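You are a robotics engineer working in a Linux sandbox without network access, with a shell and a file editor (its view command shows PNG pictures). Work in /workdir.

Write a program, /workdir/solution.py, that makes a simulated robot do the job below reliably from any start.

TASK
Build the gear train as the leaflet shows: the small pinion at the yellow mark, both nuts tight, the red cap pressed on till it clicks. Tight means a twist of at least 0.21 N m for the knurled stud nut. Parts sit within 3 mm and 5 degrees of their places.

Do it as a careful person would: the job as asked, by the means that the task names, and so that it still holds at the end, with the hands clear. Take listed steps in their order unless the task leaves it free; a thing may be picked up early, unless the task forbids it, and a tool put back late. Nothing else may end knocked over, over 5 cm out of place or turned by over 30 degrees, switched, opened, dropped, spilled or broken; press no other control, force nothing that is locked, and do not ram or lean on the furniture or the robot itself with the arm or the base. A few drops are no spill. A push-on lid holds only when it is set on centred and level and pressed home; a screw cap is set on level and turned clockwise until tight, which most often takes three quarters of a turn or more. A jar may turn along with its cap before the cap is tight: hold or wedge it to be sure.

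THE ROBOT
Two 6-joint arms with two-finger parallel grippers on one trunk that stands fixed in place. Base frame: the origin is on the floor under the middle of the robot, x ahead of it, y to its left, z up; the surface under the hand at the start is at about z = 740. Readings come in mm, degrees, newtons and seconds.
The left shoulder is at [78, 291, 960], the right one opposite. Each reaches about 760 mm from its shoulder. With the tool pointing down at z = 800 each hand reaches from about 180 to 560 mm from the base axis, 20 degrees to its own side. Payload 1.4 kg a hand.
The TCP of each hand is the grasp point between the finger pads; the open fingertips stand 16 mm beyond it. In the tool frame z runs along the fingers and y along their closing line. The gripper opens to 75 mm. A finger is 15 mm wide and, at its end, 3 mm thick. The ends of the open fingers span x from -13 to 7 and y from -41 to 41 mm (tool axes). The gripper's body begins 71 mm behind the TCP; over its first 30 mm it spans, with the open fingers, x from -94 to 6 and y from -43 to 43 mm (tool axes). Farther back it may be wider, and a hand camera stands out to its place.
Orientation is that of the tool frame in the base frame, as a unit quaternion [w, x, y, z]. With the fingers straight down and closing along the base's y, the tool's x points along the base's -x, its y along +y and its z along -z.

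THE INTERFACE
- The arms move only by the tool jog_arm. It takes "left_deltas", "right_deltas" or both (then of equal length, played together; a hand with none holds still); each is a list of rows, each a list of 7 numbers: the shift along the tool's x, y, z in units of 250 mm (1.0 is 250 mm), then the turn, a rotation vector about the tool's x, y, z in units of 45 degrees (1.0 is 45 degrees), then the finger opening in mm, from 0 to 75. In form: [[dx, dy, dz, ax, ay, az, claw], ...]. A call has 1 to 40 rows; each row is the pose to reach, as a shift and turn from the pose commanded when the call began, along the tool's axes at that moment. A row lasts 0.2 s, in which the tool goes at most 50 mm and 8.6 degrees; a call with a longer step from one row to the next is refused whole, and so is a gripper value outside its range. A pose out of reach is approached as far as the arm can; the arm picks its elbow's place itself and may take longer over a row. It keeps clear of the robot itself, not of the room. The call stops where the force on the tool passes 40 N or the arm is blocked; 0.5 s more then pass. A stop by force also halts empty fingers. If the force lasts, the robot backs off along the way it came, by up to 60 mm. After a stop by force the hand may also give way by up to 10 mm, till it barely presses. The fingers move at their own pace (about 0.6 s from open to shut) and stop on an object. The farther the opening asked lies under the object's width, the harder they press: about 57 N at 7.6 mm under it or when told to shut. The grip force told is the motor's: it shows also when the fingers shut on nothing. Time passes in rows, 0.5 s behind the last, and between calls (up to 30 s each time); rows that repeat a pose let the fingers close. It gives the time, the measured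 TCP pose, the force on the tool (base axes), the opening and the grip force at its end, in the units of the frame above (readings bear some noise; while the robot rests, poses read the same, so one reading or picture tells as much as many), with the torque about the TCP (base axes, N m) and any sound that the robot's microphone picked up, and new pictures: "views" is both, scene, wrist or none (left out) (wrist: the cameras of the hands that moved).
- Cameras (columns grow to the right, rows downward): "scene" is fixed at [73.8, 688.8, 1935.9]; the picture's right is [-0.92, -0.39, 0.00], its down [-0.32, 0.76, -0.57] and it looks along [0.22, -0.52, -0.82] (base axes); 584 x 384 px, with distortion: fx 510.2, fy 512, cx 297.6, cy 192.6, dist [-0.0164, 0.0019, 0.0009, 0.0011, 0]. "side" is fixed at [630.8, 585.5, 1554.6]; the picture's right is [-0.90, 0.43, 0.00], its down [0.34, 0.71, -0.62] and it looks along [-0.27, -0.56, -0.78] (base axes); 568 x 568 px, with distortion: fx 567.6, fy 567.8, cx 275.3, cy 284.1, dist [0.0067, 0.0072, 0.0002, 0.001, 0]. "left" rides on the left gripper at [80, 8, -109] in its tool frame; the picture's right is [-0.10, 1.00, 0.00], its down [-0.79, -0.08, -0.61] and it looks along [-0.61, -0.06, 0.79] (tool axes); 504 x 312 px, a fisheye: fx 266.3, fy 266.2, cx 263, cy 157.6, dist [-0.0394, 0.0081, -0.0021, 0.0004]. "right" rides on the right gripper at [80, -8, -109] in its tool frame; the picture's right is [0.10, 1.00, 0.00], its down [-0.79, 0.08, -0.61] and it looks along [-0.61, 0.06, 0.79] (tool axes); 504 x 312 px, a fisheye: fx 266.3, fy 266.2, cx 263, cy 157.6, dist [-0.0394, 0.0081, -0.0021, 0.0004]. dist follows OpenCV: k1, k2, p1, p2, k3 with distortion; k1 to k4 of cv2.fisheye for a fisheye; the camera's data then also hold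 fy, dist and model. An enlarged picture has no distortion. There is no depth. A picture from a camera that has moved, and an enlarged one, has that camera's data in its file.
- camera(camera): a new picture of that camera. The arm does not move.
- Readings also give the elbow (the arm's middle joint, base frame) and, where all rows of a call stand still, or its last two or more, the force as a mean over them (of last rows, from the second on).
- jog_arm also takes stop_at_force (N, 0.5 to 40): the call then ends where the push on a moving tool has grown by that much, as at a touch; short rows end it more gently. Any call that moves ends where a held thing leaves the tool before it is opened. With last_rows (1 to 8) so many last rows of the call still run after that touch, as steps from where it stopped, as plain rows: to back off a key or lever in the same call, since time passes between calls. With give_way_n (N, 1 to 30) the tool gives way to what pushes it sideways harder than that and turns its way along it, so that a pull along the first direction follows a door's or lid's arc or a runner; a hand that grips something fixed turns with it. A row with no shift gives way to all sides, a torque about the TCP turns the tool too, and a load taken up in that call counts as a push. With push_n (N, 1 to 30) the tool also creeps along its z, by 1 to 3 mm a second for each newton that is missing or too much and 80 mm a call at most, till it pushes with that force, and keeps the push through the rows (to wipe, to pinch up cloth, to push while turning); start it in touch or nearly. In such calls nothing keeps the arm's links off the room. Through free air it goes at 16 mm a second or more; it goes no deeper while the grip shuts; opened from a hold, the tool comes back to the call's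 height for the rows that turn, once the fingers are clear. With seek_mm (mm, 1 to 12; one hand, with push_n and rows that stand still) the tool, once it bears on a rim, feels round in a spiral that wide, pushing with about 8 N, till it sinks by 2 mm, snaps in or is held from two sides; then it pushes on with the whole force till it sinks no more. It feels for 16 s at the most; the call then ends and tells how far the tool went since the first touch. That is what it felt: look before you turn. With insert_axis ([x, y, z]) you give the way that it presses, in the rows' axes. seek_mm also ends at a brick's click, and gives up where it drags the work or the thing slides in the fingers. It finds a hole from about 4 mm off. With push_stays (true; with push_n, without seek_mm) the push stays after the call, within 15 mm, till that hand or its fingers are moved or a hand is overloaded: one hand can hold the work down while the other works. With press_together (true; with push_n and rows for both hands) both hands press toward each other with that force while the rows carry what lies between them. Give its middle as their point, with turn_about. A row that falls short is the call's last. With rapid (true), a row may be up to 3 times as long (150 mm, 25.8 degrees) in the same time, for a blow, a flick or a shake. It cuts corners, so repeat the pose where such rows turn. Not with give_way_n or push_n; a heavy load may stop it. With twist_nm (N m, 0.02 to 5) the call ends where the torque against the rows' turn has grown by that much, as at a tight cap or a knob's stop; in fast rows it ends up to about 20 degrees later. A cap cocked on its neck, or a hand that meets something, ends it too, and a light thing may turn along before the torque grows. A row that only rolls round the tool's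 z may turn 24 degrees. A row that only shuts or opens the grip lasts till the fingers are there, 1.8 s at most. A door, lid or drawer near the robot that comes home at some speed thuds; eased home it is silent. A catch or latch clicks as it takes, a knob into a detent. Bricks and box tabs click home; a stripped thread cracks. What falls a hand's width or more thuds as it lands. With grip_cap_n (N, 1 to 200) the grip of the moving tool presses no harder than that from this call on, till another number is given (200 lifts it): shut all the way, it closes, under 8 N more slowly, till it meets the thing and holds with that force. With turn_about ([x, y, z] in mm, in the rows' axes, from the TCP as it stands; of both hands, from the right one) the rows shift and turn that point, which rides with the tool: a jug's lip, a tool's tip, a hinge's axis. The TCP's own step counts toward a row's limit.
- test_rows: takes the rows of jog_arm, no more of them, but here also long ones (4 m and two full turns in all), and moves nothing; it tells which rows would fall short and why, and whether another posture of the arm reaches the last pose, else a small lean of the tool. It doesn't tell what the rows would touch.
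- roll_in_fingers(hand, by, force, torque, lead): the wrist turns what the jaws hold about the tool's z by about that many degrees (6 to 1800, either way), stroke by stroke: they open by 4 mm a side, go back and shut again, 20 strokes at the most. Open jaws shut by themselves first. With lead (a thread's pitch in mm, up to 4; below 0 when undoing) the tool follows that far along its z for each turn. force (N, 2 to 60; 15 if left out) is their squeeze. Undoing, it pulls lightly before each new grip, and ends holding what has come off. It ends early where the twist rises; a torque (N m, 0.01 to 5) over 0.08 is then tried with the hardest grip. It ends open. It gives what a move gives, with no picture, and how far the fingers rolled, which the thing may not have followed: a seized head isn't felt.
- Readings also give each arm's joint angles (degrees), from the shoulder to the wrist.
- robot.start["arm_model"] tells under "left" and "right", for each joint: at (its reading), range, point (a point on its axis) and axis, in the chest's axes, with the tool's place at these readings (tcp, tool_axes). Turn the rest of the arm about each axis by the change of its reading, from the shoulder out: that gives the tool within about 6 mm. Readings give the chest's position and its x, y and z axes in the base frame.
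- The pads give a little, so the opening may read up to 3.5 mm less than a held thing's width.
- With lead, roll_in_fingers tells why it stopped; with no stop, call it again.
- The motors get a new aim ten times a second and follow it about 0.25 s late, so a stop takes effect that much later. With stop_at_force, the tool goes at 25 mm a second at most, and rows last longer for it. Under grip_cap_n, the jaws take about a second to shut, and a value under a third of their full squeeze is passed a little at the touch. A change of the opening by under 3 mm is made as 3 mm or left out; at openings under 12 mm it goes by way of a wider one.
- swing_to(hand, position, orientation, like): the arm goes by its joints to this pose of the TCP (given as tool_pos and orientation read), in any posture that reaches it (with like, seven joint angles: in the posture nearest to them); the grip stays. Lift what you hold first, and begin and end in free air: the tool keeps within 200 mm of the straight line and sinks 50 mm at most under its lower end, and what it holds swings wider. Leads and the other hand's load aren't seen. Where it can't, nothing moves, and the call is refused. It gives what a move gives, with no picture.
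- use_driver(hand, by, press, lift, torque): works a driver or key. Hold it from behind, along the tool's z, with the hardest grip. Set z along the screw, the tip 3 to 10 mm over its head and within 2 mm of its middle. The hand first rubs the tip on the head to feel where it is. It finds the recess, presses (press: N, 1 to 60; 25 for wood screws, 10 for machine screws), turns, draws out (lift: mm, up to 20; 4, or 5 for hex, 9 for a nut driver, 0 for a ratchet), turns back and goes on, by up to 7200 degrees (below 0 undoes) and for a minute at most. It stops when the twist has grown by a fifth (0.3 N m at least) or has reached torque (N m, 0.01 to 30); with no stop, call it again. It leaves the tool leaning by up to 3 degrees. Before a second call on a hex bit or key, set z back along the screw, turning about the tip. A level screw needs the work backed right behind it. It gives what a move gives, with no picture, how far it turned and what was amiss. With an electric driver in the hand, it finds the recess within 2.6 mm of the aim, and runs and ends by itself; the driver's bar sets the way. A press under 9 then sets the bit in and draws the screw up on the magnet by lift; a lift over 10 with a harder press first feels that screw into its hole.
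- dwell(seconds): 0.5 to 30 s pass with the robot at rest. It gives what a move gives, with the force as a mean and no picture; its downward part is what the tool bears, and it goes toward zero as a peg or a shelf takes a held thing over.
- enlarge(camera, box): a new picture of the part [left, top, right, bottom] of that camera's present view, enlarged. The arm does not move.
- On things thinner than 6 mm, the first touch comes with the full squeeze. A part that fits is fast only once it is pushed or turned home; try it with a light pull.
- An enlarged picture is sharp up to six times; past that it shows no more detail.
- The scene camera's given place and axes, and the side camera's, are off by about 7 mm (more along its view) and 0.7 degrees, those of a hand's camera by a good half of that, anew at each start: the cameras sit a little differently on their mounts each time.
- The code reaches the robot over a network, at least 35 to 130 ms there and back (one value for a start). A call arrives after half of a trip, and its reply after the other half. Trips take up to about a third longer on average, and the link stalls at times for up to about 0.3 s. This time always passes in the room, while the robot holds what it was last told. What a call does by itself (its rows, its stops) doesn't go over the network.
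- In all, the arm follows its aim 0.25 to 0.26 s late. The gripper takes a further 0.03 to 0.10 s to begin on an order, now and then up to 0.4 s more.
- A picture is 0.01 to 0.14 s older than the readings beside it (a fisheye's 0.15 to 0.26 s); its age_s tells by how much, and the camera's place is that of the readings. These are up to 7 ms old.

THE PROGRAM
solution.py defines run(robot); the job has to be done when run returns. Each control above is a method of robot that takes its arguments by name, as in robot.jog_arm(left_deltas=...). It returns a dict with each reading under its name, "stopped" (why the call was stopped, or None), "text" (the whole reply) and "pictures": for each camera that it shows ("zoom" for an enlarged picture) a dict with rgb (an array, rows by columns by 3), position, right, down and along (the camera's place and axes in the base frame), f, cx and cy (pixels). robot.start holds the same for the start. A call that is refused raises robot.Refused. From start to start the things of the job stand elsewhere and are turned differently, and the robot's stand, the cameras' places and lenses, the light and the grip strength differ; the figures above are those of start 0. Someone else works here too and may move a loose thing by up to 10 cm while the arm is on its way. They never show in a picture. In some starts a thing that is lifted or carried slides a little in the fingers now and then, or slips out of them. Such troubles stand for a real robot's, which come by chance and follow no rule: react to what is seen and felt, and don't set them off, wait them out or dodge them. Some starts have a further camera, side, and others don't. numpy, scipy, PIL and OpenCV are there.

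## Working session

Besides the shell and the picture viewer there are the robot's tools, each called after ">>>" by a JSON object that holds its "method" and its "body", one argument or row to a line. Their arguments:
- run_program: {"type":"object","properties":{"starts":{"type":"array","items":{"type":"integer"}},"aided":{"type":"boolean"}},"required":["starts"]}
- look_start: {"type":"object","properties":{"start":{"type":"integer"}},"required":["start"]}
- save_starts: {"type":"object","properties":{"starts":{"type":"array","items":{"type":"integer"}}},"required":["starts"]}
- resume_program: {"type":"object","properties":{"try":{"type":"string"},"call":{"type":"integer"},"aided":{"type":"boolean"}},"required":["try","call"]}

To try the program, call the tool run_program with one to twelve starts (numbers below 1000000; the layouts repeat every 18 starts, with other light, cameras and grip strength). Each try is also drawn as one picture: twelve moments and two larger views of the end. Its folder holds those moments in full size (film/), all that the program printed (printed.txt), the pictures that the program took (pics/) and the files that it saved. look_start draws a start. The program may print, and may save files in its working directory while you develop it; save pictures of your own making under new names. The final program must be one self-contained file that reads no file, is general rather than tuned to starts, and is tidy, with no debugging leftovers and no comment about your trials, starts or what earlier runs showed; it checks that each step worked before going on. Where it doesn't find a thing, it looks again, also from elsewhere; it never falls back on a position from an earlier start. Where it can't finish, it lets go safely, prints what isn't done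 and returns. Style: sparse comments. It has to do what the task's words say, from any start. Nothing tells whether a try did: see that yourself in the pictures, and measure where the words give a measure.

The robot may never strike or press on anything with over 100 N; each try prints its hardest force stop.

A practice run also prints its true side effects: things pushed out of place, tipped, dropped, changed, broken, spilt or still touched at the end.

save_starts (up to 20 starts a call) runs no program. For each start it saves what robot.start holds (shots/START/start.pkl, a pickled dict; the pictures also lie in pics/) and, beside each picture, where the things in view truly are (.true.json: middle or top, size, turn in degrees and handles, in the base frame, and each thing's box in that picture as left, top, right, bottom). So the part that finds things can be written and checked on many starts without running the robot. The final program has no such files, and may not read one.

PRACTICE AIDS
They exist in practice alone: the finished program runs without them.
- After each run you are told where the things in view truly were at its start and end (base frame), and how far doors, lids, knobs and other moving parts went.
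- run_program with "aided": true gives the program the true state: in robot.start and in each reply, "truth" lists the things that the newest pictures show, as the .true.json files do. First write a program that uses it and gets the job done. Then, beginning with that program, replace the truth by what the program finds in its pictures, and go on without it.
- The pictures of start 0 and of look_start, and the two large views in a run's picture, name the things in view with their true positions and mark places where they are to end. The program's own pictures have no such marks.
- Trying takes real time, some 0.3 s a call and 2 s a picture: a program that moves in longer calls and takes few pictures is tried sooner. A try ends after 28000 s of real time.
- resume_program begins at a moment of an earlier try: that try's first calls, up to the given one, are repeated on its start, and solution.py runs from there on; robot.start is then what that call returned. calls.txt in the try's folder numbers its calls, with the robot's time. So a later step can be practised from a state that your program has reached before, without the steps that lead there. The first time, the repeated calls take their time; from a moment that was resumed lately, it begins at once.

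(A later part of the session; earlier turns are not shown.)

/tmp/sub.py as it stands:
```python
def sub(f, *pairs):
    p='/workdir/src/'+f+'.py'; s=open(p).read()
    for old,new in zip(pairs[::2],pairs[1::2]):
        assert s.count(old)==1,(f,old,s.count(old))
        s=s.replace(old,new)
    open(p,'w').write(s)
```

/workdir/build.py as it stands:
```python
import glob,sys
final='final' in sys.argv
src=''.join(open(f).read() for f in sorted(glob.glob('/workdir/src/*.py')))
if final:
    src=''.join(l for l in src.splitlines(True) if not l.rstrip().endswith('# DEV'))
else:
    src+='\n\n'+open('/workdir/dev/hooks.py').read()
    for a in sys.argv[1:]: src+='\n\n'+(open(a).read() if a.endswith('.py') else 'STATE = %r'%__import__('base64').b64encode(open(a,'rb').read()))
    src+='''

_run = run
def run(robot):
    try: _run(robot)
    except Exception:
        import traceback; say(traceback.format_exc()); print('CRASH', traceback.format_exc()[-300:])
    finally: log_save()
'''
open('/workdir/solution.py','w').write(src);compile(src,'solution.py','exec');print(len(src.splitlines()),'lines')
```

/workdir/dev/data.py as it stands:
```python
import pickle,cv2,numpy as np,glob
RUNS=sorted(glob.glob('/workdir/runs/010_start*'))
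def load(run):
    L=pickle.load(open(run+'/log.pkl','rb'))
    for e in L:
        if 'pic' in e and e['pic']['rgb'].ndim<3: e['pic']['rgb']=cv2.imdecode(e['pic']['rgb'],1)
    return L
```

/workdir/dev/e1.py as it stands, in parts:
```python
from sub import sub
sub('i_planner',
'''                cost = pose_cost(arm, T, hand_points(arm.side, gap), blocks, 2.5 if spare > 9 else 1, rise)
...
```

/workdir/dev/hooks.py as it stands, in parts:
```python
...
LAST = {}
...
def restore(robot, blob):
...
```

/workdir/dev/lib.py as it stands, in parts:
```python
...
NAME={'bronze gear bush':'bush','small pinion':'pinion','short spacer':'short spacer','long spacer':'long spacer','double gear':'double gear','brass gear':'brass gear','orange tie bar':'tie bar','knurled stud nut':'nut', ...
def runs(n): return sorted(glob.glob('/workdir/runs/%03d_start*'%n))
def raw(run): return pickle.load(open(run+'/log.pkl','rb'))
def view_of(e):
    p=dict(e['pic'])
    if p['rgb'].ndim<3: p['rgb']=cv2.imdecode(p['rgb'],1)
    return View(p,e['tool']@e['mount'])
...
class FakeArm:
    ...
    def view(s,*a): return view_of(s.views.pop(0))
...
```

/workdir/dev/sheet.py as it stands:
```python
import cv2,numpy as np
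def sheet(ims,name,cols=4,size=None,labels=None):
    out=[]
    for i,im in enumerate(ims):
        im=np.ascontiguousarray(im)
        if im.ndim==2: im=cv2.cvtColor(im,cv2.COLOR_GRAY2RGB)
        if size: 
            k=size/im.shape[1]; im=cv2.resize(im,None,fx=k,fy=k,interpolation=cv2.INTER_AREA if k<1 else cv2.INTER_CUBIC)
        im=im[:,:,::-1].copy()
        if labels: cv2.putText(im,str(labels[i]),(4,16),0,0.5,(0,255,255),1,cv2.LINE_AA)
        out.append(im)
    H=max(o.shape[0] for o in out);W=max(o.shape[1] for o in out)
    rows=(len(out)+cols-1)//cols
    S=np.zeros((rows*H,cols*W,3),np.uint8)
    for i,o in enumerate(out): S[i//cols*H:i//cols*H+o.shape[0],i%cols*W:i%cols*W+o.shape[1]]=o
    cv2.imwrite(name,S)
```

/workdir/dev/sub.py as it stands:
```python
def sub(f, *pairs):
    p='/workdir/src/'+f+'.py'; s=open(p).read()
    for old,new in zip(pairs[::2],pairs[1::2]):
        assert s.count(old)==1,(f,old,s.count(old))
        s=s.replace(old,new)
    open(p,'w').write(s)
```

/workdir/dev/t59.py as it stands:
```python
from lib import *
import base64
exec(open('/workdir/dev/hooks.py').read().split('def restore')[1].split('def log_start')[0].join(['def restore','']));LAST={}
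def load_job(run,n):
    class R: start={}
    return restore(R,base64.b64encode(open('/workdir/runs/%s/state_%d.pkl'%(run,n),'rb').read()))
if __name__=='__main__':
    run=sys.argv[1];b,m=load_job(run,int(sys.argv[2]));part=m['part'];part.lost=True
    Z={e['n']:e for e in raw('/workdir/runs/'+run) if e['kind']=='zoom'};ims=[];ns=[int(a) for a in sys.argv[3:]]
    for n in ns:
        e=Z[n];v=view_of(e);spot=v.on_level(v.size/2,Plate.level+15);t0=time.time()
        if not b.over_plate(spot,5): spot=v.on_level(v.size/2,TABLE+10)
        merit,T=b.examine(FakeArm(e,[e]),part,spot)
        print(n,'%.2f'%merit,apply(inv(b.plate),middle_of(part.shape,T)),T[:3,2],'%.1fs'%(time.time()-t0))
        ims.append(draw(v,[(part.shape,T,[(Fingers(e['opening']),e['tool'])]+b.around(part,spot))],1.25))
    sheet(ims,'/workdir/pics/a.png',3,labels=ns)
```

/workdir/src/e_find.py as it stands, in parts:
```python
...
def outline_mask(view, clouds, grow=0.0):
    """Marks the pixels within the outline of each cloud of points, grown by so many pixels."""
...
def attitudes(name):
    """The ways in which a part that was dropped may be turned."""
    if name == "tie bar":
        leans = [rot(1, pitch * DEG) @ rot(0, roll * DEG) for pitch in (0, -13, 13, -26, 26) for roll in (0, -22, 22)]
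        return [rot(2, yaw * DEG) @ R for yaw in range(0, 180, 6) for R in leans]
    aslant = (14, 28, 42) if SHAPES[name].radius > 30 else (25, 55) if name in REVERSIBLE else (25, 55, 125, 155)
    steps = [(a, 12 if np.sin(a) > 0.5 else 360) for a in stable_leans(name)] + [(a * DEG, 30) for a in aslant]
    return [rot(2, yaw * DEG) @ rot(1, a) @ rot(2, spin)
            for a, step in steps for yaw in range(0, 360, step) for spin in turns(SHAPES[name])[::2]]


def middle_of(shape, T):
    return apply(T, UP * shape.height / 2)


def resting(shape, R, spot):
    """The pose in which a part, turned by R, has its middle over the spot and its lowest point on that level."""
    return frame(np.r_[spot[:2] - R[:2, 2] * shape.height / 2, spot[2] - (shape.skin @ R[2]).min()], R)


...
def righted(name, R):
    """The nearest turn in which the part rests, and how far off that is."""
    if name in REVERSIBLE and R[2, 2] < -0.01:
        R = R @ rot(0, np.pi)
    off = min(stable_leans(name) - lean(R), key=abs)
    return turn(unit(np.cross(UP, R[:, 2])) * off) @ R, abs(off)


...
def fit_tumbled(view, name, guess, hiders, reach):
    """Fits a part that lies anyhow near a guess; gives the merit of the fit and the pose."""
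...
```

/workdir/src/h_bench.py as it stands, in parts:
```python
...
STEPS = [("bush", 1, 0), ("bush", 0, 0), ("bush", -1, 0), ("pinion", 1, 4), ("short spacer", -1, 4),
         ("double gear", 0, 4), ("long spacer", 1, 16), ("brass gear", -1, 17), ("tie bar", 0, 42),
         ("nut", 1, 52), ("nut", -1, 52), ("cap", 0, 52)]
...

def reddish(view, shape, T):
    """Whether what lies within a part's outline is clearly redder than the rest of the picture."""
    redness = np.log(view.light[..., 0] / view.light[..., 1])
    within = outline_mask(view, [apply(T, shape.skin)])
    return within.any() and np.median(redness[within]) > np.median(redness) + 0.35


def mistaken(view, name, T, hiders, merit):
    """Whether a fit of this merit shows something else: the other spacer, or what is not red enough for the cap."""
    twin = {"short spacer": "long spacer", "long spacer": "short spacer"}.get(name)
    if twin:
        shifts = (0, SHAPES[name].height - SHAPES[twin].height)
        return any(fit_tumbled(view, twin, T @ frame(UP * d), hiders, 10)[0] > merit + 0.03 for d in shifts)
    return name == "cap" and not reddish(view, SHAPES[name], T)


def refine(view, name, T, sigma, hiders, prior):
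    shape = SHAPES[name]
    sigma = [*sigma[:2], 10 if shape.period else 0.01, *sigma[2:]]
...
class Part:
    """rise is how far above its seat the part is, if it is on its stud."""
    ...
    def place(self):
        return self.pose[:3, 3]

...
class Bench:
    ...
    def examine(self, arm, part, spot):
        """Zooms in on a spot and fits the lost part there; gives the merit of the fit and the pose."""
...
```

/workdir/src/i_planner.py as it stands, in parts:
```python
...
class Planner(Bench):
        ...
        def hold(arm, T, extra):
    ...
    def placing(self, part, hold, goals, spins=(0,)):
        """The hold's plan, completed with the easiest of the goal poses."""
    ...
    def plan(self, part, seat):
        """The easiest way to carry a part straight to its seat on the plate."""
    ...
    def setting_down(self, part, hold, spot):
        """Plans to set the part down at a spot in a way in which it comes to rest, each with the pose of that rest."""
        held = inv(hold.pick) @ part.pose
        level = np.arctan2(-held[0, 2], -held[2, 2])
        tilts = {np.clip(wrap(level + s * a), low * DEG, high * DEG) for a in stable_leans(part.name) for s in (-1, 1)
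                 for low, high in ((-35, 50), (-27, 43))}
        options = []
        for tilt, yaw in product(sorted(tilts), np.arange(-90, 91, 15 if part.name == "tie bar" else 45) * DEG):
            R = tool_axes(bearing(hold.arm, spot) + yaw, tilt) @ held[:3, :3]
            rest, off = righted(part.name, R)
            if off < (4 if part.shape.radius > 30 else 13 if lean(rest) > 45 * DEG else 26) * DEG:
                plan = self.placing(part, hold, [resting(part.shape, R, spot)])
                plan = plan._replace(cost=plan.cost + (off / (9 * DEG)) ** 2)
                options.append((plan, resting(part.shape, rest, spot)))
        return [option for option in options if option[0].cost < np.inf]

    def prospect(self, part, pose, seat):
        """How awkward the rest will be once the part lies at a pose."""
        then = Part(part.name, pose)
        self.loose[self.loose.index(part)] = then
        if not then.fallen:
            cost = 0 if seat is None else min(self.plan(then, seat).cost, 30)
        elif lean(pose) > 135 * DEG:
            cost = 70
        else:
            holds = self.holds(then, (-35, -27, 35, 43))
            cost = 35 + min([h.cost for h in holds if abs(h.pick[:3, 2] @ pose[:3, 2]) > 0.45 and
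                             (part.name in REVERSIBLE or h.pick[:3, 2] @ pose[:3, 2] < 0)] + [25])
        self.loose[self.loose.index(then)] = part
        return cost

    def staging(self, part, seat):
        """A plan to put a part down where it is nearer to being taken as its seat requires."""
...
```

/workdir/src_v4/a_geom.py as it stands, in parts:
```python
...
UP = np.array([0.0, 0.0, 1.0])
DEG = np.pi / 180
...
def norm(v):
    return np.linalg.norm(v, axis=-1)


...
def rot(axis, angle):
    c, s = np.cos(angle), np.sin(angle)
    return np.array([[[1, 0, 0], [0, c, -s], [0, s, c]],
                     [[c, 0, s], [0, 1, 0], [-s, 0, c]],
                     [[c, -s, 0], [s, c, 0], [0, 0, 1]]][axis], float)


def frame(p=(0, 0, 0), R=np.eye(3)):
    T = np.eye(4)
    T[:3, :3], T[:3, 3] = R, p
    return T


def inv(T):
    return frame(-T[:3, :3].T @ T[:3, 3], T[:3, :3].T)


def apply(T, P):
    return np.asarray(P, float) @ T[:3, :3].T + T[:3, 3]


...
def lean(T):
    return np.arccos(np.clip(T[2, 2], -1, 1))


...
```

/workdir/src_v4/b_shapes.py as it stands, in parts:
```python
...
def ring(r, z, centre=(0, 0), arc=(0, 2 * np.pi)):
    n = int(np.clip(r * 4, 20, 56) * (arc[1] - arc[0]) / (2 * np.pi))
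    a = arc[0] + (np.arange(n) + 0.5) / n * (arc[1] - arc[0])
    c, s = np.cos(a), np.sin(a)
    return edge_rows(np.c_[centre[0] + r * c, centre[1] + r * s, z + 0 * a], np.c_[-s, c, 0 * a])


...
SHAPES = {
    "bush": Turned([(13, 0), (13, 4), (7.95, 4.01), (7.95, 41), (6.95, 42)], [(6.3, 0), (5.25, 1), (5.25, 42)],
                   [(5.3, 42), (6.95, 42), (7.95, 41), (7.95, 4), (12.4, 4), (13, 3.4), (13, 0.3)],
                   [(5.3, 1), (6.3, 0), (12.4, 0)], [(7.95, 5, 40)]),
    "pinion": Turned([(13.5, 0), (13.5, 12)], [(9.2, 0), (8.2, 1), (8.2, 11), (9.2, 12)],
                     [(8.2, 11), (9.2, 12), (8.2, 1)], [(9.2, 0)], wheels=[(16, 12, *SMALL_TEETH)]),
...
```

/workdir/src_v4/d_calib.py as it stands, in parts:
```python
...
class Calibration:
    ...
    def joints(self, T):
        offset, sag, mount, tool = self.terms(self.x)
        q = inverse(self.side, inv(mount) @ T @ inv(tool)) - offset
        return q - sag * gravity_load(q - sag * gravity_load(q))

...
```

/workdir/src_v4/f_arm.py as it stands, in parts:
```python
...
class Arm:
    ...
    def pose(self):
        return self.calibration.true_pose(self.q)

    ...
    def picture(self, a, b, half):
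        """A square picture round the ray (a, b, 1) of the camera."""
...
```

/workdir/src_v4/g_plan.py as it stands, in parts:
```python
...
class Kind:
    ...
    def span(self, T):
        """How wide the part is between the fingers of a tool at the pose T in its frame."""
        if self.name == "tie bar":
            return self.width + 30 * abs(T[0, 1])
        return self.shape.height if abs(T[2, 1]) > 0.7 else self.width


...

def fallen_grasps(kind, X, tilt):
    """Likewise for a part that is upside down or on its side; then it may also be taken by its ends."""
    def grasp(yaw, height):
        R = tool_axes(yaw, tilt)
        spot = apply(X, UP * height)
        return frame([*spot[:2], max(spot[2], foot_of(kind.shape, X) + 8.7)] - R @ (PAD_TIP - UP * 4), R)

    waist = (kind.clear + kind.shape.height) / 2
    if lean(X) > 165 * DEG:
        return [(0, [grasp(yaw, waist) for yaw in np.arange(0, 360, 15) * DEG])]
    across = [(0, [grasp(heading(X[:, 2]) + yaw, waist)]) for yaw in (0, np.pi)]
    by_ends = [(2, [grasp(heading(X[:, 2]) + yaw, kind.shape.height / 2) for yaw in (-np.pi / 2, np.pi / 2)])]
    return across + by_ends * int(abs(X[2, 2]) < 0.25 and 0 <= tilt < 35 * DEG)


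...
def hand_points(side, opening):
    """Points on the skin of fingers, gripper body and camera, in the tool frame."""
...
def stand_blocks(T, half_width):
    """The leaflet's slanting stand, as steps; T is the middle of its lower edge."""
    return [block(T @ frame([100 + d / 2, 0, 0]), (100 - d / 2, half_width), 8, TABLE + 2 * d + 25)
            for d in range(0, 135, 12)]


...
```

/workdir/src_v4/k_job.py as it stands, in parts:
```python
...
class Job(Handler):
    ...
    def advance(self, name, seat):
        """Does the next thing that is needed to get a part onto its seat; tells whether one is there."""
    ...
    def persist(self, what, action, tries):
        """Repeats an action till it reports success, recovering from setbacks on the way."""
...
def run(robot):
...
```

```bash
cd /workdir/dev && cat > t64.py <<'E'
from lib import *
from multiprocessing import Pool
def bench_of(sc):
    b=Job.__new__(Job);b.plate,b.leaflet=sc['plate'],sc['leaflet'];b.stand=stand_blocks(b.leaflet,215)
    b.loose=[Part(n,T,lost=l) for n,T,l in sc['loose']];b.fitted=[Part(n,T) for n,T,l in sc['fitted']];return b
def colour(view,shape,T):
    c=np.log(view.light)@[[0,1,0],[1,-1,-1],[0,0,1]];w=outline_mask(view,[apply(T,shape.skin)])
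    return np.r_[np.median(c[w],0)-np.median(c,(0,1)),np.median(c[w],0)[1:]] if w.any() else np.zeros(5)
def job(run):
    out=[];L=raw(run);C=np.r_[[t['centre'] for t in L[0]['truth'] if 'quad' in t['name']][0][:2],0]
    for e in L:
        if e['kind']!='zoom': continue
        for name,T,m in e['fits']:
            if m.get('what')=='lost' and m['merit']>0.6 and 'scene' in m:
                b=bench_of(m['scene']);part=[p for p in b.loose if p.name==name and p.lost][0];t0=time.time()
                merit,V=b.examine(FakeArm(e,[e]),part,m['spot']);dt=time.time()-t0
                G=lambda t:np.array(t['centre'])-C+np.r_[b.plate[:2,3],0]
                tr=[t for t in e['truth'] or [] if NAME.get(t['name'])==name]
                err=lambda T:min([(norm(G(t)-middle_of(part.shape,T)),t['tilt']) for t in tr] or [(999,0)])
                out.append((run[-14:],e['n'],name,m['merit'],merit,err(T)[0],err(V)[0],lean(V)/DEG,err(V)[1],colour(view_of(e),part.shape,V),dt))
    return out
if __name__=='__main__':
    with Pool(2) as p: R=[l for o in p.imap(job,[r for n in (33,35,36) for r in runs(n)]) for l in o]
    pickle.dump(R,open('t64.pkl','wb'));print(len(R))
E
OMP_NUM_THREADS=1 timeout 3000 python t64.py
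```

```text
421
```

```bash
cd /workdir/dev && cat > t65.py <<'E'
import pickle,numpy as np
np.set_printoptions(precision=2,suppress=True,linewidth=170)
R=pickle.load(open('t64.pkl','rb'))
for name in sorted({r[2] for r in R}):
    T=[r for r in R if r[2]==name and r[6]<11];F=[r for r in R if r[2]==name and r[6]>=11]
    print(name,len(T),len(F),'time %.1f'%np.mean([r[10] for r in T+F]))
    print('  true merit old',np.sort([r[3] for r in T])[:8],'new',np.sort([r[4] for r in T])[:8])
    print('  false merit old',np.sort([r[3] for r in F])[-8:],'new',np.sort([r[4] for r in F])[-8:])
    C=np.array([r[9] for r in T]);print('  true colour',C.min(0),C.max(0))
    for r in F:
        if r[4]>0.8: print('     F',r[0],r[1],'%.2f %.2f e%.0f l%.0f'%(r[3],r[4],r[6],r[7]),r[9])
    for r in T:
        if min(abs(r[7]-r[8]),abs(180-r[7]-r[8]))>6 or r[4]<r[3]-0.05: print('     T',r[0],r[1],'%.2f %.2f e%.0f l%.0f/%.0f'%(r[3],r[4],r[6],r[7],r[8]))
E
python t65.py
```

```text
brass gear 16 0 time 2.6
  true merit old [1.13 1.13 1.15 1.17 1.18 1.22 1.23 1.24] new [1.13 1.13 1.15 1.17 1.18 1.22 1.23 1.24]
  false merit old [] new []
  true colour [-0.02 -0.05 -0.37  0.14 -0.8 ] [ 0.22  0.03  0.04  0.28 -0.32]
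bush 139 45 time 1.8
  true merit old [0.61 0.63 0.65 0.66 0.67 0.68 0.71 0.73] new [0.65 0.68 0.68 0.71 0.74 0.75 0.79 0.8 ]
  false merit old [0.77 0.79 0.79 0.81 0.83 0.87 0.88 0.9 ] new [0.78 0.79 0.79 0.81 0.83 0.87 0.88 0.9 ]
  true colour [-0.81  0.04 -0.74  0.2  -1.18] [ 0.04  0.56 -0.    0.51 -0.26]
     F ns/035_start11 82 0.87 0.87 e42 l96 [ 0.09 -0.01  0.    0.21 -0.4 ]
     F ns/035_start11 85 0.81 0.81 e50 l104 [-0.32 -0.    0.    0.22 -0.4 ]
     F uns/035_start3 134 0.90 0.90 e81 l93 [ 0.13  0.01 -0.03  0.23 -0.41]
     F uns/036_start9 67 0.88 0.88 e72 l1 [-0.93 -0.1   0.19  0.13 -0.08]
     F uns/036_start9 91 0.83 0.83 e161 l97 [-0.24 -0.02  0.07  0.26 -0.2 ]
     T uns/033_start0 73 0.73 0.75 e10 l104/97
     T ns/035_start11 79 0.81 0.81 e3 l115/98
     T ns/035_start28 36 1.17 1.11 e2 l0/0
     T uns/036_start9 56 0.79 0.79 e8 l97/70
     T uns/036_start9 65 0.68 0.68 e8 l97/70
     T uns/036_start9 114 0.78 0.74 e8 l97/70
     T uns/036_start9 115 0.65 0.65 e10 l97/70
cap 13 0 time 1.7
  true merit old [0.98 1.04 1.05 1.06 1.08 1.08 1.08 1.09] new [0.99 1.02 1.03 1.05 1.07 1.08 1.08 1.08]
  false merit old [] new []
  true colour [-0.85  0.83 -0.46  1.02 -0.93] [-0.29  1.13  0.04  1.43 -0.26]
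double gear 20 2 time 2.6
  true merit old [0.6  0.96 0.97 0.98 0.99 1.02 1.12 1.15] new [0.6  0.96 0.97 0.98 0.99 1.02 1.12 1.15]
  false merit old [0.65 0.67] new [0.58 0.67]
  true colour [-0.32 -0.15  0.07 -0.01 -0.13] [ 0.4   0.    0.23  0.09 -0.01]
long spacer 19 1 time 2.3
  true merit old [0.96 1.12 1.13 1.13 1.14 1.17 1.17 1.17] new [1.02 1.12 1.13 1.13 1.14 1.17 1.17 1.17]
  false merit old [0.78] new [0.]
  true colour [-1.36 -0.16  0.13  0.05 -0.15] [-0.84  0.11  0.3   0.13 -0.03]
nut 51 7 time 1.8
  true merit old [0.77 0.77 0.81 0.82 0.82 0.83 0.83 0.83] new [0.76 0.81 0.81 0.82 0.83 0.84 0.84 0.84]
  false merit old [0.61 0.61 0.62 0.63 0.65 0.75 0.79] new [0.4  0.59 0.59 0.61 0.67 0.77 0.79]
  true colour [-0.28 -0.19  0.06  0.03 -0.19] [ 0.39 -0.02  0.36  0.16 -0.02]
     T uns/036_start1 224 0.94 0.95 e2 l8/0
     T uns/036_start1 260 0.95 0.94 e3 l9/0
pinion 27 10 time 1.9
  true merit old [0.86 0.93 0.93 1.02 1.05 1.05 1.06 1.07] new [0.86 0.93 0.93 1.02 1.05 1.05 1.06 1.07]
  false merit old [0.61 0.63 0.65 0.68 0.68 0.68 0.69 0.69] new [0.62 0.63 0.65 0.67 0.68 0.68 0.69 0.72]
  true colour [-0.51 -0.15  0.05  0.01 -0.23] [-0.03  0.17  0.29  0.17 -0.06]
short spacer 20 24 time 2.2
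  true merit old [1.02 1.04 1.12 1.14 1.15 1.16 1.17 1.17] new [1.02 1.04 1.11 1.14 1.15 1.16 1.17 1.17]
  false merit old [0.75 0.77 0.78 0.79 0.87 0.9  0.92 0.93] new [0.67 0.68 0.71 0.71 0.71 0.76 0.77 0.81]
  true colour [-1.18 -0.15 -0.06 -0.04 -0.29] [-0.56  0.2   0.31  0.14 -0.07]
     F ns/035_start11 173 0.73 0.81 e76 l90 [ 0.46 -0.08  0.14  0.02 -0.07]
tie bar 17 10 time 6.9
  true merit old [0.7  0.99 1.05 1.08 1.11 1.13 1.15 1.16] new [0.82 0.99 1.05 1.08 1.11 1.13 1.14 1.16]
  false merit old [0.67 0.72 0.74 0.76 0.82 0.82 0.85 0.92] new [0.68 0.73 0.77 0.78 0.82 0.82 0.85 0.92]
  true colour [ 0.    0.04 -1.31  0.25 -1.75] [ 0.39  0.27  0.1   0.52 -0.26]
     F ns/033_start16 151 0.85 0.85 e267 l38 [ 0.82 -0.2   0.36  0.05 -0.09]
     F ns/033_start16 160 0.92 0.92 e296 l32 [ 0.81 -0.2   0.36  0.06 -0.09]
     F ns/036_start11 188 0.82 0.82 e302 l28 [ 0.81 -0.19  0.32  0.01 -0.04]
     F ns/036_start11 220 0.82 0.82 e581 l20 [-0.35  0.02 -0.    0.22 -0.37]
```

```bash
cd /workdir/dev && grep -n "REVERSIBLE =" ../src/*.py && cat > e4.py <<'E'
from sub import sub
sub('h_bench',
'''def reddish(view, shape, T):
    """Whether what lies within a part's outline is clearly redder than the rest of the picture."""
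    redness = np.log(view.light[..., 0] / view.light[..., 1])
    within = outline_mask(view, [apply(T, shape.skin)])
    return within.any() and np.median(redness[within]) > np.median(redness) + 0.35


def mistaken(view, name, T, hiders, merit):
    """Whether a fit of this merit shows something else: the other spacer, or what is not red enough for the cap."""
    twin = {"short spacer": "long spacer", "long spacer": "short spacer"}.get(name)
    if twin:
        shifts = (0, SHAPES[name].height - SHAPES[twin].height)
        return any(fit_tumbled(view, twin, T @ frame(UP * d), hiders, 10)[0] > merit + 0.03 for d in shifts)
    return name == "cap" and not reddish(view, SHAPES[name], T)
''','''def mistaken(view, name, T, hiders, merit):
    """Whether a fit of this merit shows something else: the other spacer, or a thing that is not red enough."""
    twin = {"short spacer": "long spacer", "long spacer": "short spacer"}.get(name)
    if twin:
        shifts = (0, SHAPES[name].height - SHAPES[twin].height)
        return any(fit_tumbled(view, twin, T @ frame(UP * d), hiders, 10)[0] > merit + 0.03 for d in shifts)
    least = {"cap": 0.35, "bush": 0.02, "tie bar": 0.02}.get(name, -9)
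    redness = np.log(view.light[..., 0] / view.light[..., 1])
    within = outline_mask(view, [apply(T, SHAPES[name].skin)])
    return not within.any() or np.median(redness[within]) < np.median(redness) + least
''')
sub('e_find',
'''for R in leans]
''','''for R in leans + [rot(0, np.pi / 2)]]
''')
sub('g_plan',
'''        if self.name == "tie bar":
            return self.width + 30 * abs(T[0, 1])
        return self.shape.height if abs(T[2, 1]) > 0.7 else self.width
''','''        if abs(T[2, 1]) > 0.7:
            return self.shape.height
        return self.width + 30 * abs(T[0, 1]) * (self.name == "tie bar")
''',
'''    return across + by_ends * int(abs(X[2, 2]) < 0.25 and 0 <= tilt < 35 * DEG)
''','''    return across * int(not on_edge(kind.name, X)) + by_ends * int(abs(X[2, 2]) < 0.25 and 0 <= tilt < 35 * DEG)
''',
'''def fallen_grasps(kind''','''def on_edge(name, X):
    return name == "tie bar" and abs(X[2, 1]) > 0.7


def fallen_grasps(kind''')
sub('i_planner',
'''        held = inv(hold.pick) @ part.pose
        level = np''','''        if on_edge(part.name, part.pose):
            return self.tipping_over(part, hold, spot)
        held = inv(hold.pick) @ part.pose
        level = np''',
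'''    def prospect(self''','''    def tipping_over(self, part, hold, spot):
        """Likewise for the tie bar on its edge, which is set down so aslant that it falls flat."""
        slants = [rot(2, yaw * DEG) @ rot(0, roll * DEG * np.sign(part.pose[2, 1]))
                  for yaw in range(0, 360, 15) for roll in (55, 125)]
        options = [(self.placing(part, hold, [resting(part.shape, R, spot)]),
                    resting(part.shape, righted(part.name, R)[0], spot)) for R in slants]
        return [option for option in options if option[0].cost < np.inf]

    def prospect(self''')
E
python e4.py; python t59.py 036_start11 476 187 194 203 206 188; cat > t66.py <<'E'
from t59 import *
run='036_start11';b,m=load_job(run,476);part=m['part'];part.lost=True
Z={e['n']:e for e in raw('/workdir/runs/'+run) if e['kind']=='zoom'}
e=Z[187];merit,part.pose=b.examine(FakeArm(e,[e]),part,e['fits'][0][2]['spot']);part.lost=False
seat=frame([0,0,42],rot(2,-90*DEG));t0=time.time()
print(merit,part.pose,b.plan(part,seat).cost)
p=b.staging(part,seat);print(p.cost,p.arm.name,p.gap,time.time()-t0);print(p.pick);print(p.place);print(p.place@inv(p.pick)@part.pose)
print(apply(p.place,hand_points(p.arm.side,23))[:,2].min(),np.degrees(p.arm.calibration.joints(p.place)))
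E
python t66.py
```

```text
../src/b_shapes.py:210:REVERSIBLE = ("pinion", "short spacer", "long spacer", "tie bar")
187 0.82 [-85.91 -67.8   -6.14] [0.98 0.21 0.01] 5.6s
194 0.79 [-85.12 -73.42  -5.77] [0.98 0.21 0.01] 5.3s
203 0.80 [-86.56 -67.29  -6.09] [0.98 0.21 0.01] 5.3s
206 0.90 [-87.86 -57.75  -6.59] [0.98 0.2  0.01] 4.7s
188 0.00 [194.63  21.33   5.26] [0.46 0.09 0.88] 7.4s
0.8181698778120926 [[   0.21    0.01    0.98  412.95]
 [  -0.98    0.02    0.21 -118.76]
 [  -0.02   -1.      0.01  756.01]
 [   0.      0.      0.      1.  ]] inf
15.862934308596884 right 32.0 1.7904837131500244
[[   0.21   -0.98    0.    417.53]
 [  -0.98   -0.21    0.   -116.26]
 [   0.      0.     -1.    768.07]
 [   0.      0.      0.      1.  ]]
[[ -0.7   -0.57  -0.43 336.19]
 [ -0.72   0.57   0.4  -63.7 ]
 [  0.02   0.58  -0.81 764.04]
 [  0.     0.     0.     1.  ]]
[[ -0.71  -0.41   0.58 327.1 ]
 [ -0.71   0.41  -0.58 -57.1 ]
 [  0.    -0.82  -0.57 757.2 ]
 [  0.     0.     0.     1.  ]]
742.5010366841354 [ 27.72  55.4   82.2   56.1  -33.98 -17.48]
```

View /workdir/pics/a.png

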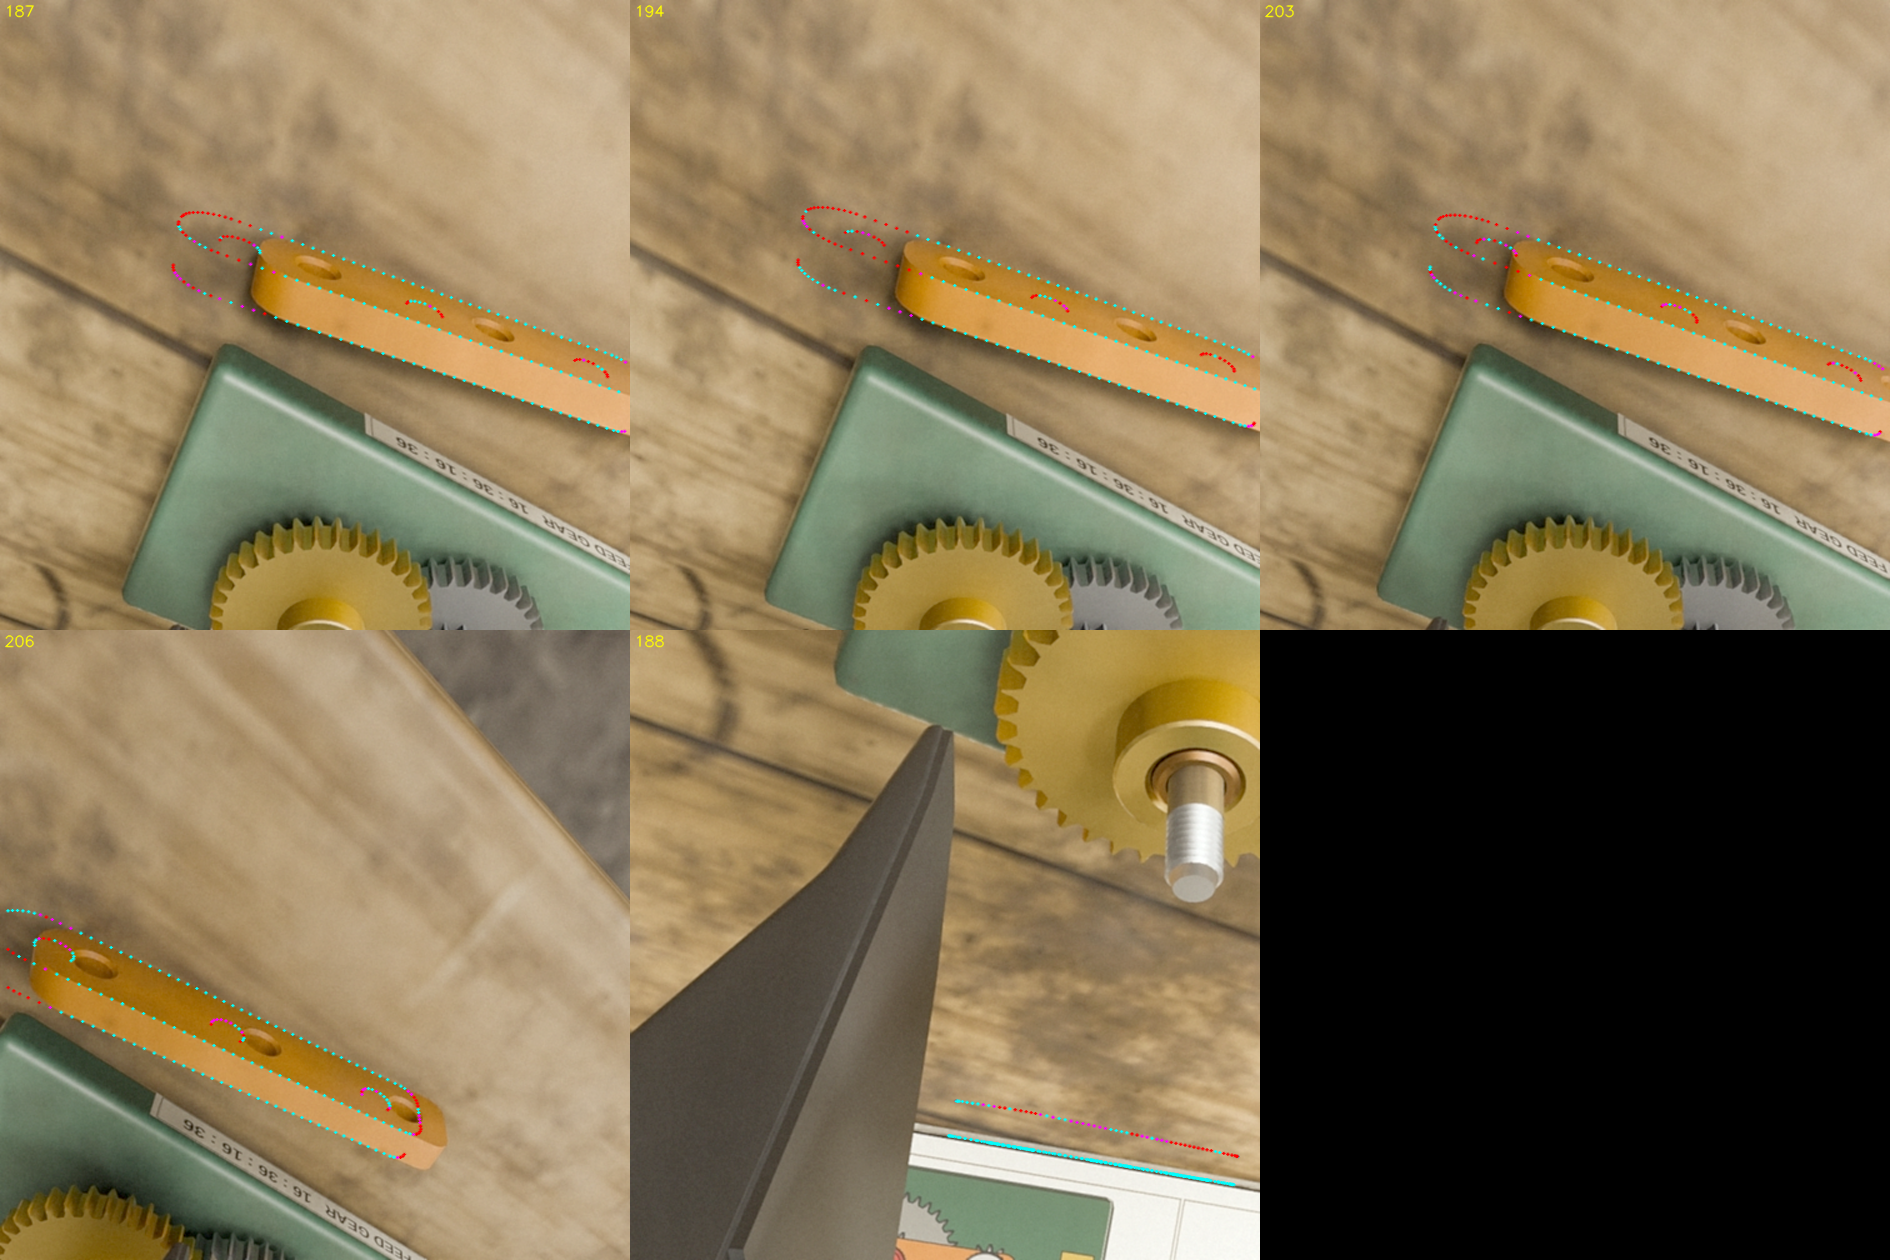

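```bash
cd /workdir/dev && cat > e5.py <<'E'
from sub import sub
sub('e_find',
'''for R in leans + [rot(0, np.pi / 2)]]
''','''for R in leans + edgewise]
''',
'''        return [rot(2, yaw * DEG) @ R for yaw in range(0, 180, 6)''','''        edgewise = [rot(0, roll * DEG) for roll in (-90, 90)]
        return [rot(2, yaw * DEG) @ R for yaw in range(0, 180, 6)''')
E
python e5.py; python t59.py 036_start11 476 187 194 203 206 211 227; python t66.py | head -6
cat > x11.py <<'E'
def run(robot):
    b, m = restore(robot, STATE); m['part'].lost = True; b.glimpses = []
    for name, stud, z in STEPS[len(b.fitted):][:1]:
        seat, b.searches, b.dead_ends = frame([0, 52 * stud, z], rot(2, -90 * DEG)), 0, 0
        b.persist(f"fitting the {name}", lambda: b.advance(name, seat), 24)
    print('FITTED', len(b.fitted), LAST['pics'])
E
cd ..; sed -n 474,478p runs/036_start11/calls.txt; python build.py dev/x11.py runs/036_start11/state_476.pkl
```

```text
187 0.82 [-85.91 -67.8   -6.14] [0.98 0.21 0.01] 5.5s
194 0.79 [-85.12 -73.42  -5.77] [0.98 0.21 0.01] 6.1s
203 1.15 [-89.87 -47.47  -7.87] [-0.98 -0.2  -0.01] 5.4s
206 0.90 [-87.86 -57.75  -6.59] [0.98 0.2  0.01] 4.6s
211 0.90 [-93.79 -39.03  -9.32] [-0.97 -0.19  0.15] 4.8s
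227 0.88 [-85.95 -61.69  -6.33] [-0.97 -0.2  -0.13] 5.1s
0.8181698778120926 [[   0.21    0.01    0.98  412.95]
 [  -0.98    0.02    0.21 -118.76]
 [  -0.02   -1.      0.01  756.01]
 [   0.      0.      0.      1.  ]] inf
15.862934308596884 right 32.0 1.857814073562622
[[   0.21   -0.98    0.    417.53]
474 1122.5 s jog_arm
475 1126.3 s jog_arm
476 1127.1 s jog_arm
477 1127.9 s jog_arm
478 1132.9 s jog_arm
2191 lines
```

```bash
cd /workdir/dev && cat > e6.py <<'E'
from sub import sub
sub('e_find',
'''for R in leans + edgewise]
''','''for R in leans + [rot(0, np.pi / 2)]]
''',
'''        edgewise = [rot(0, roll * DEG) for roll in (-90, 90)]
''','')
sub('b_shapes','''            rows += [ring(hole + chamfer, 10, at), ring(hole, 10 - chamfer, at), ring(hole, chamfer, at)]
''','''            rows += [ring(hole + chamfer, z, at) for z in (0, 10)] + [ring(hole, 5 + s * (5 - chamfer), at) for s in (-1, 1)]
''')
E
python e6.py; python t59.py 036_start11 476 187 194 203 206 211 227
```

```text
187 0.60 [-84.9  -74.22  -5.37] [0.98 0.21 0.01] 5.2s
194 0.72 [-87.6  -42.01 -11.15] [0.97 0.21 0.14] 5.9s
203 1.15 [-89.86 -47.47  -7.89] [0.98 0.2  0.01] 5.4s
206 1.13 [-89.38 -46.87  -7.82] [0.98 0.2  0.01] 4.5s
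211 0.89 [-92.58 -45.15  -9.06] [ 0.97  0.19 -0.15] 5.1s
227 0.89 [-87.81 -52.13  -6.62] [0.97 0.2  0.13] 5.8s
```

View /workdir/pics/a.png

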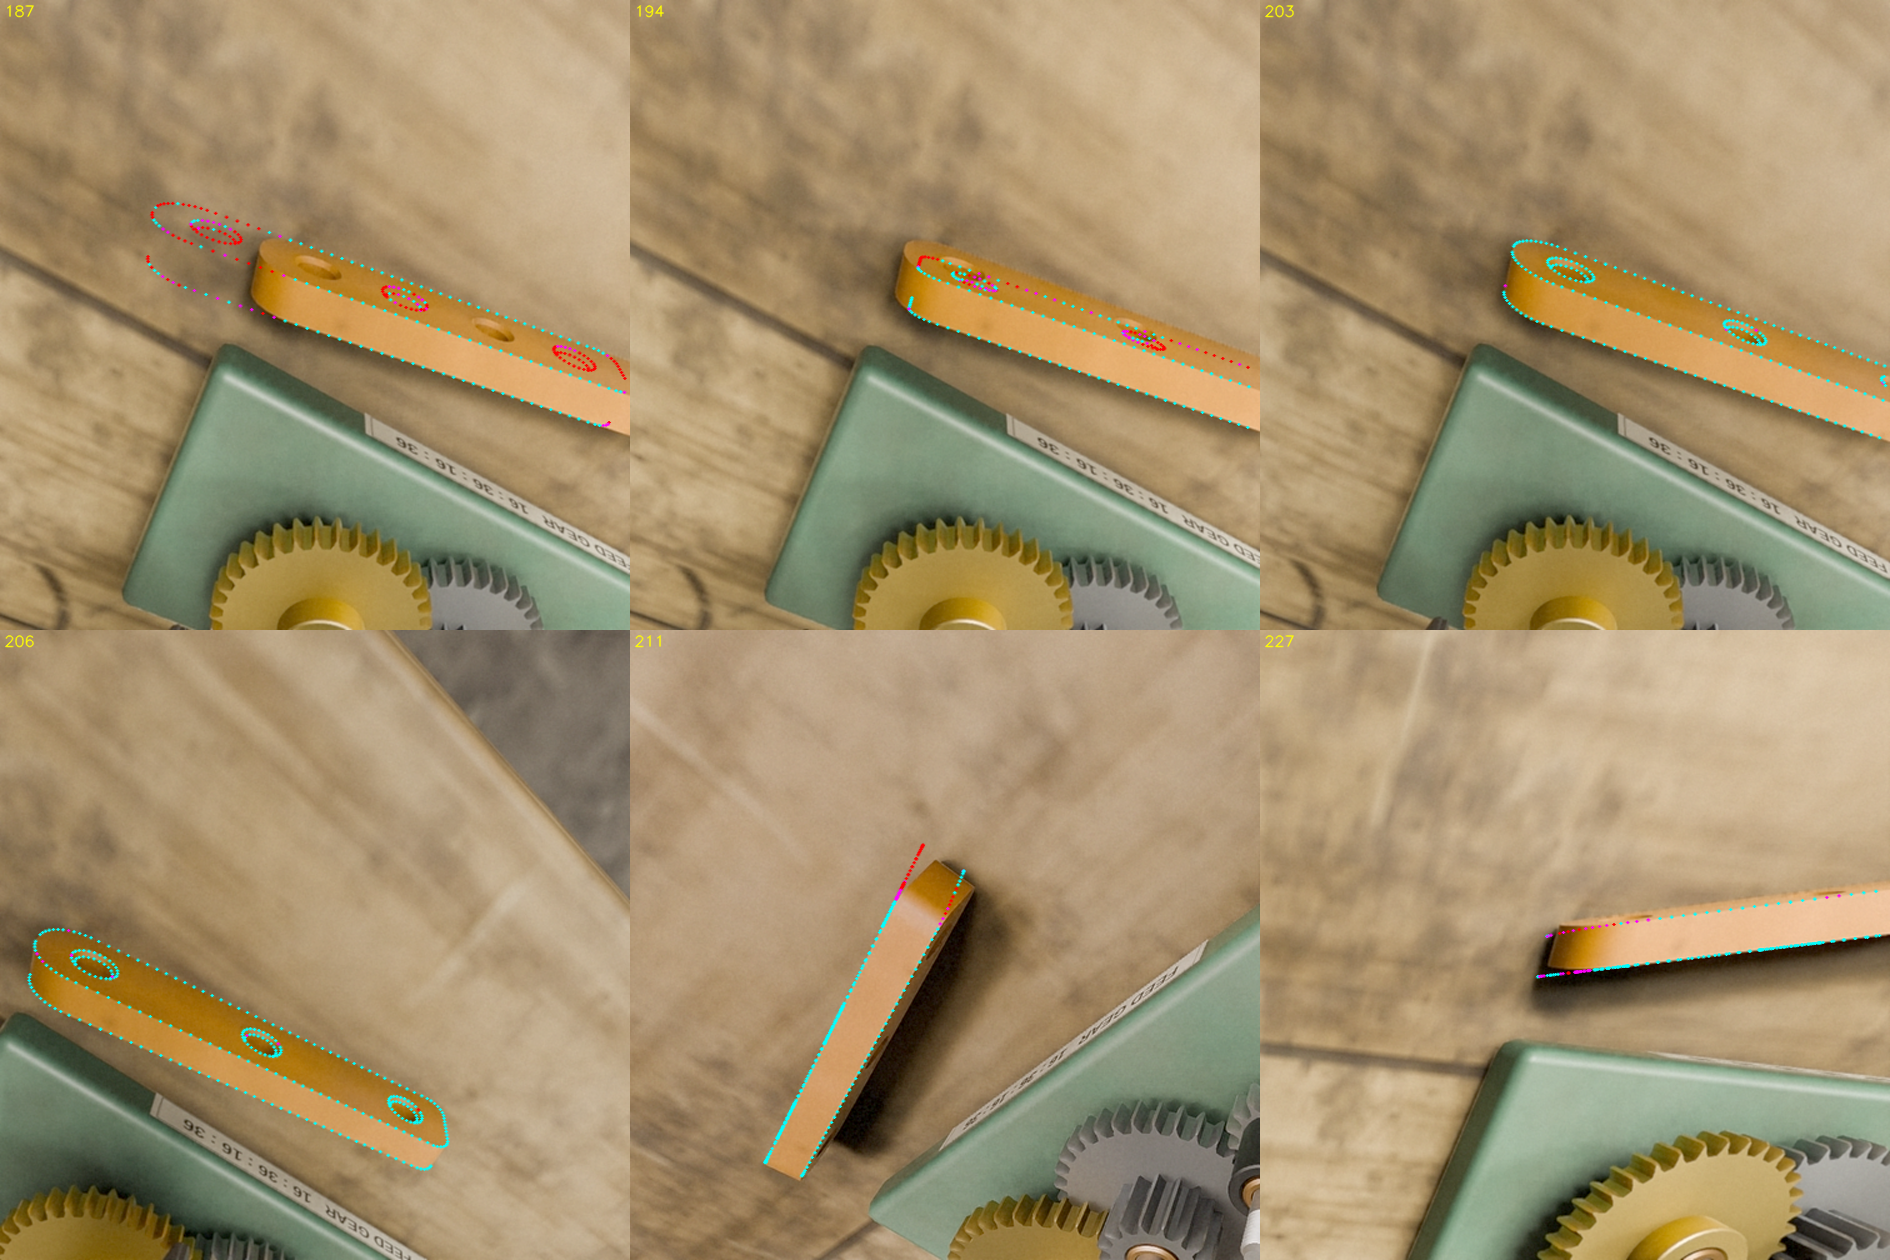

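```bash
cd /workdir/dev && cat > e7.py <<'E'
from sub import sub
sub('b_shapes','''            rows += [ring(hole + chamfer, z, at) for z in (0, 10)] + [ring(hole, 5 + s * (5 - chamfer), at) for s in (-1, 1)]
''','''            rows += [ring(hole + chamfer, z, at) for z in (0, 10)]
            rows += [ring(hole, z, at) for z in (chamfer, 10 - chamfer)]
''')
E
python e7.py; cd ..; python build.py dev/x11.py runs/036_start11/state_476.pkl
```

```text
2191 lines
```

>>> {"method": "resume_program", "body": {
  "try": "036_start11",
  "call": 476
}}

```text
start 11: the program ran to its end; ended at 1409 s after 83 calls; force stops 0; side effects: none; picture: runs/037_start11/film.png
truly, at the start (base frame, mm): bronze gear bush middle [402.0, 371.0, 761.0], turned 69.0 degrees; bronze gear bush middle [365.0, 64.0, 761.0], turned 50.0 degrees; bronze gear bush middle [383.0, 297.0, 761.0], turned -13.0 degrees; small pinion middle [476.0, 156.0, 746.0], turned 83.0 degrees; short spacer middle [489.0, 331.0, 746.0], turned 17.0 degrees; long spacer middle [608.0, 244.0, 752.0], turned 102.0 degrees; double gear middle [391.0, -122.0, 758.0], turned 4.0 degrees; brass gear middle [459.0, -400.0, 752.0], turned -104.0 degrees; orange tie bar middle [624.0, -189.0, 745.0], turned -76.0 degrees; knurled stud nut middle [566.0, 107.0, 749.0], turned -32.0 degrees; knurled stud nut middle [627.0, 102.0, 749.0], turned -177.0 degrees; red dust cap middle [468.0, -319.0, 748.0], turned -174.0 degrees; green gear quadrant middle [505.0, -50.0, 784.0], turned -90.0 degrees
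truly, at the end (base frame, mm): bronze gear bush middle [505.0, 2.0, 783.0], turned 20.0 degrees; bronze gear bush middle [505.0, -102.0, 783.0], turned -135.0 degrees; bronze gear bush middle [505.0, -50.0, 783.0], turned -22.0 degrees; small pinion middle [505.0, 2.0, 772.0], turned 39.0 degrees; short spacer middle [505.0, -102.0, 772.0], turned -62.0 degrees; long spacer middle [505.0, 2.0, 790.0], turned -150.0 degrees; double gear middle [506.0, -50.0, 784.0], turned 10.0 degrees; brass gear middle [506.0, -102.0, 791.0], turned -20.0 degrees; orange tie bar middle [505.0, -50.0, 809.0], turned -90.0 degrees; knurled stud nut middle [566.0, 107.0, 749.0], turned -32.0 degrees; knurled stud nut middle [627.0, 102.0, 749.0], turned -177.0 degrees; red dust cap middle [468.0, -319.0, 748.0], turned -174.0 degrees; green gear quadrant middle [505.0, -50.0, 784.0], turned -90.0 degrees; leaflet middle [835.0, 36.0, 873.0], turned -80.0 degrees
fitting the tie bar: the tie bar lies otherwise than planned for
fitting the tie bar: the tie bar lies otherwise than planned for
fitting the tie bar: the tie bar lies otherwise than planned for
fitting the tie bar: the tie bar lies otherwise than planned for
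fitting the tie bar: the tie bar lies otherwise than planned for
fitting the tie bar: the tie bar lies otherwise than planned for
FITTED 9 212
```

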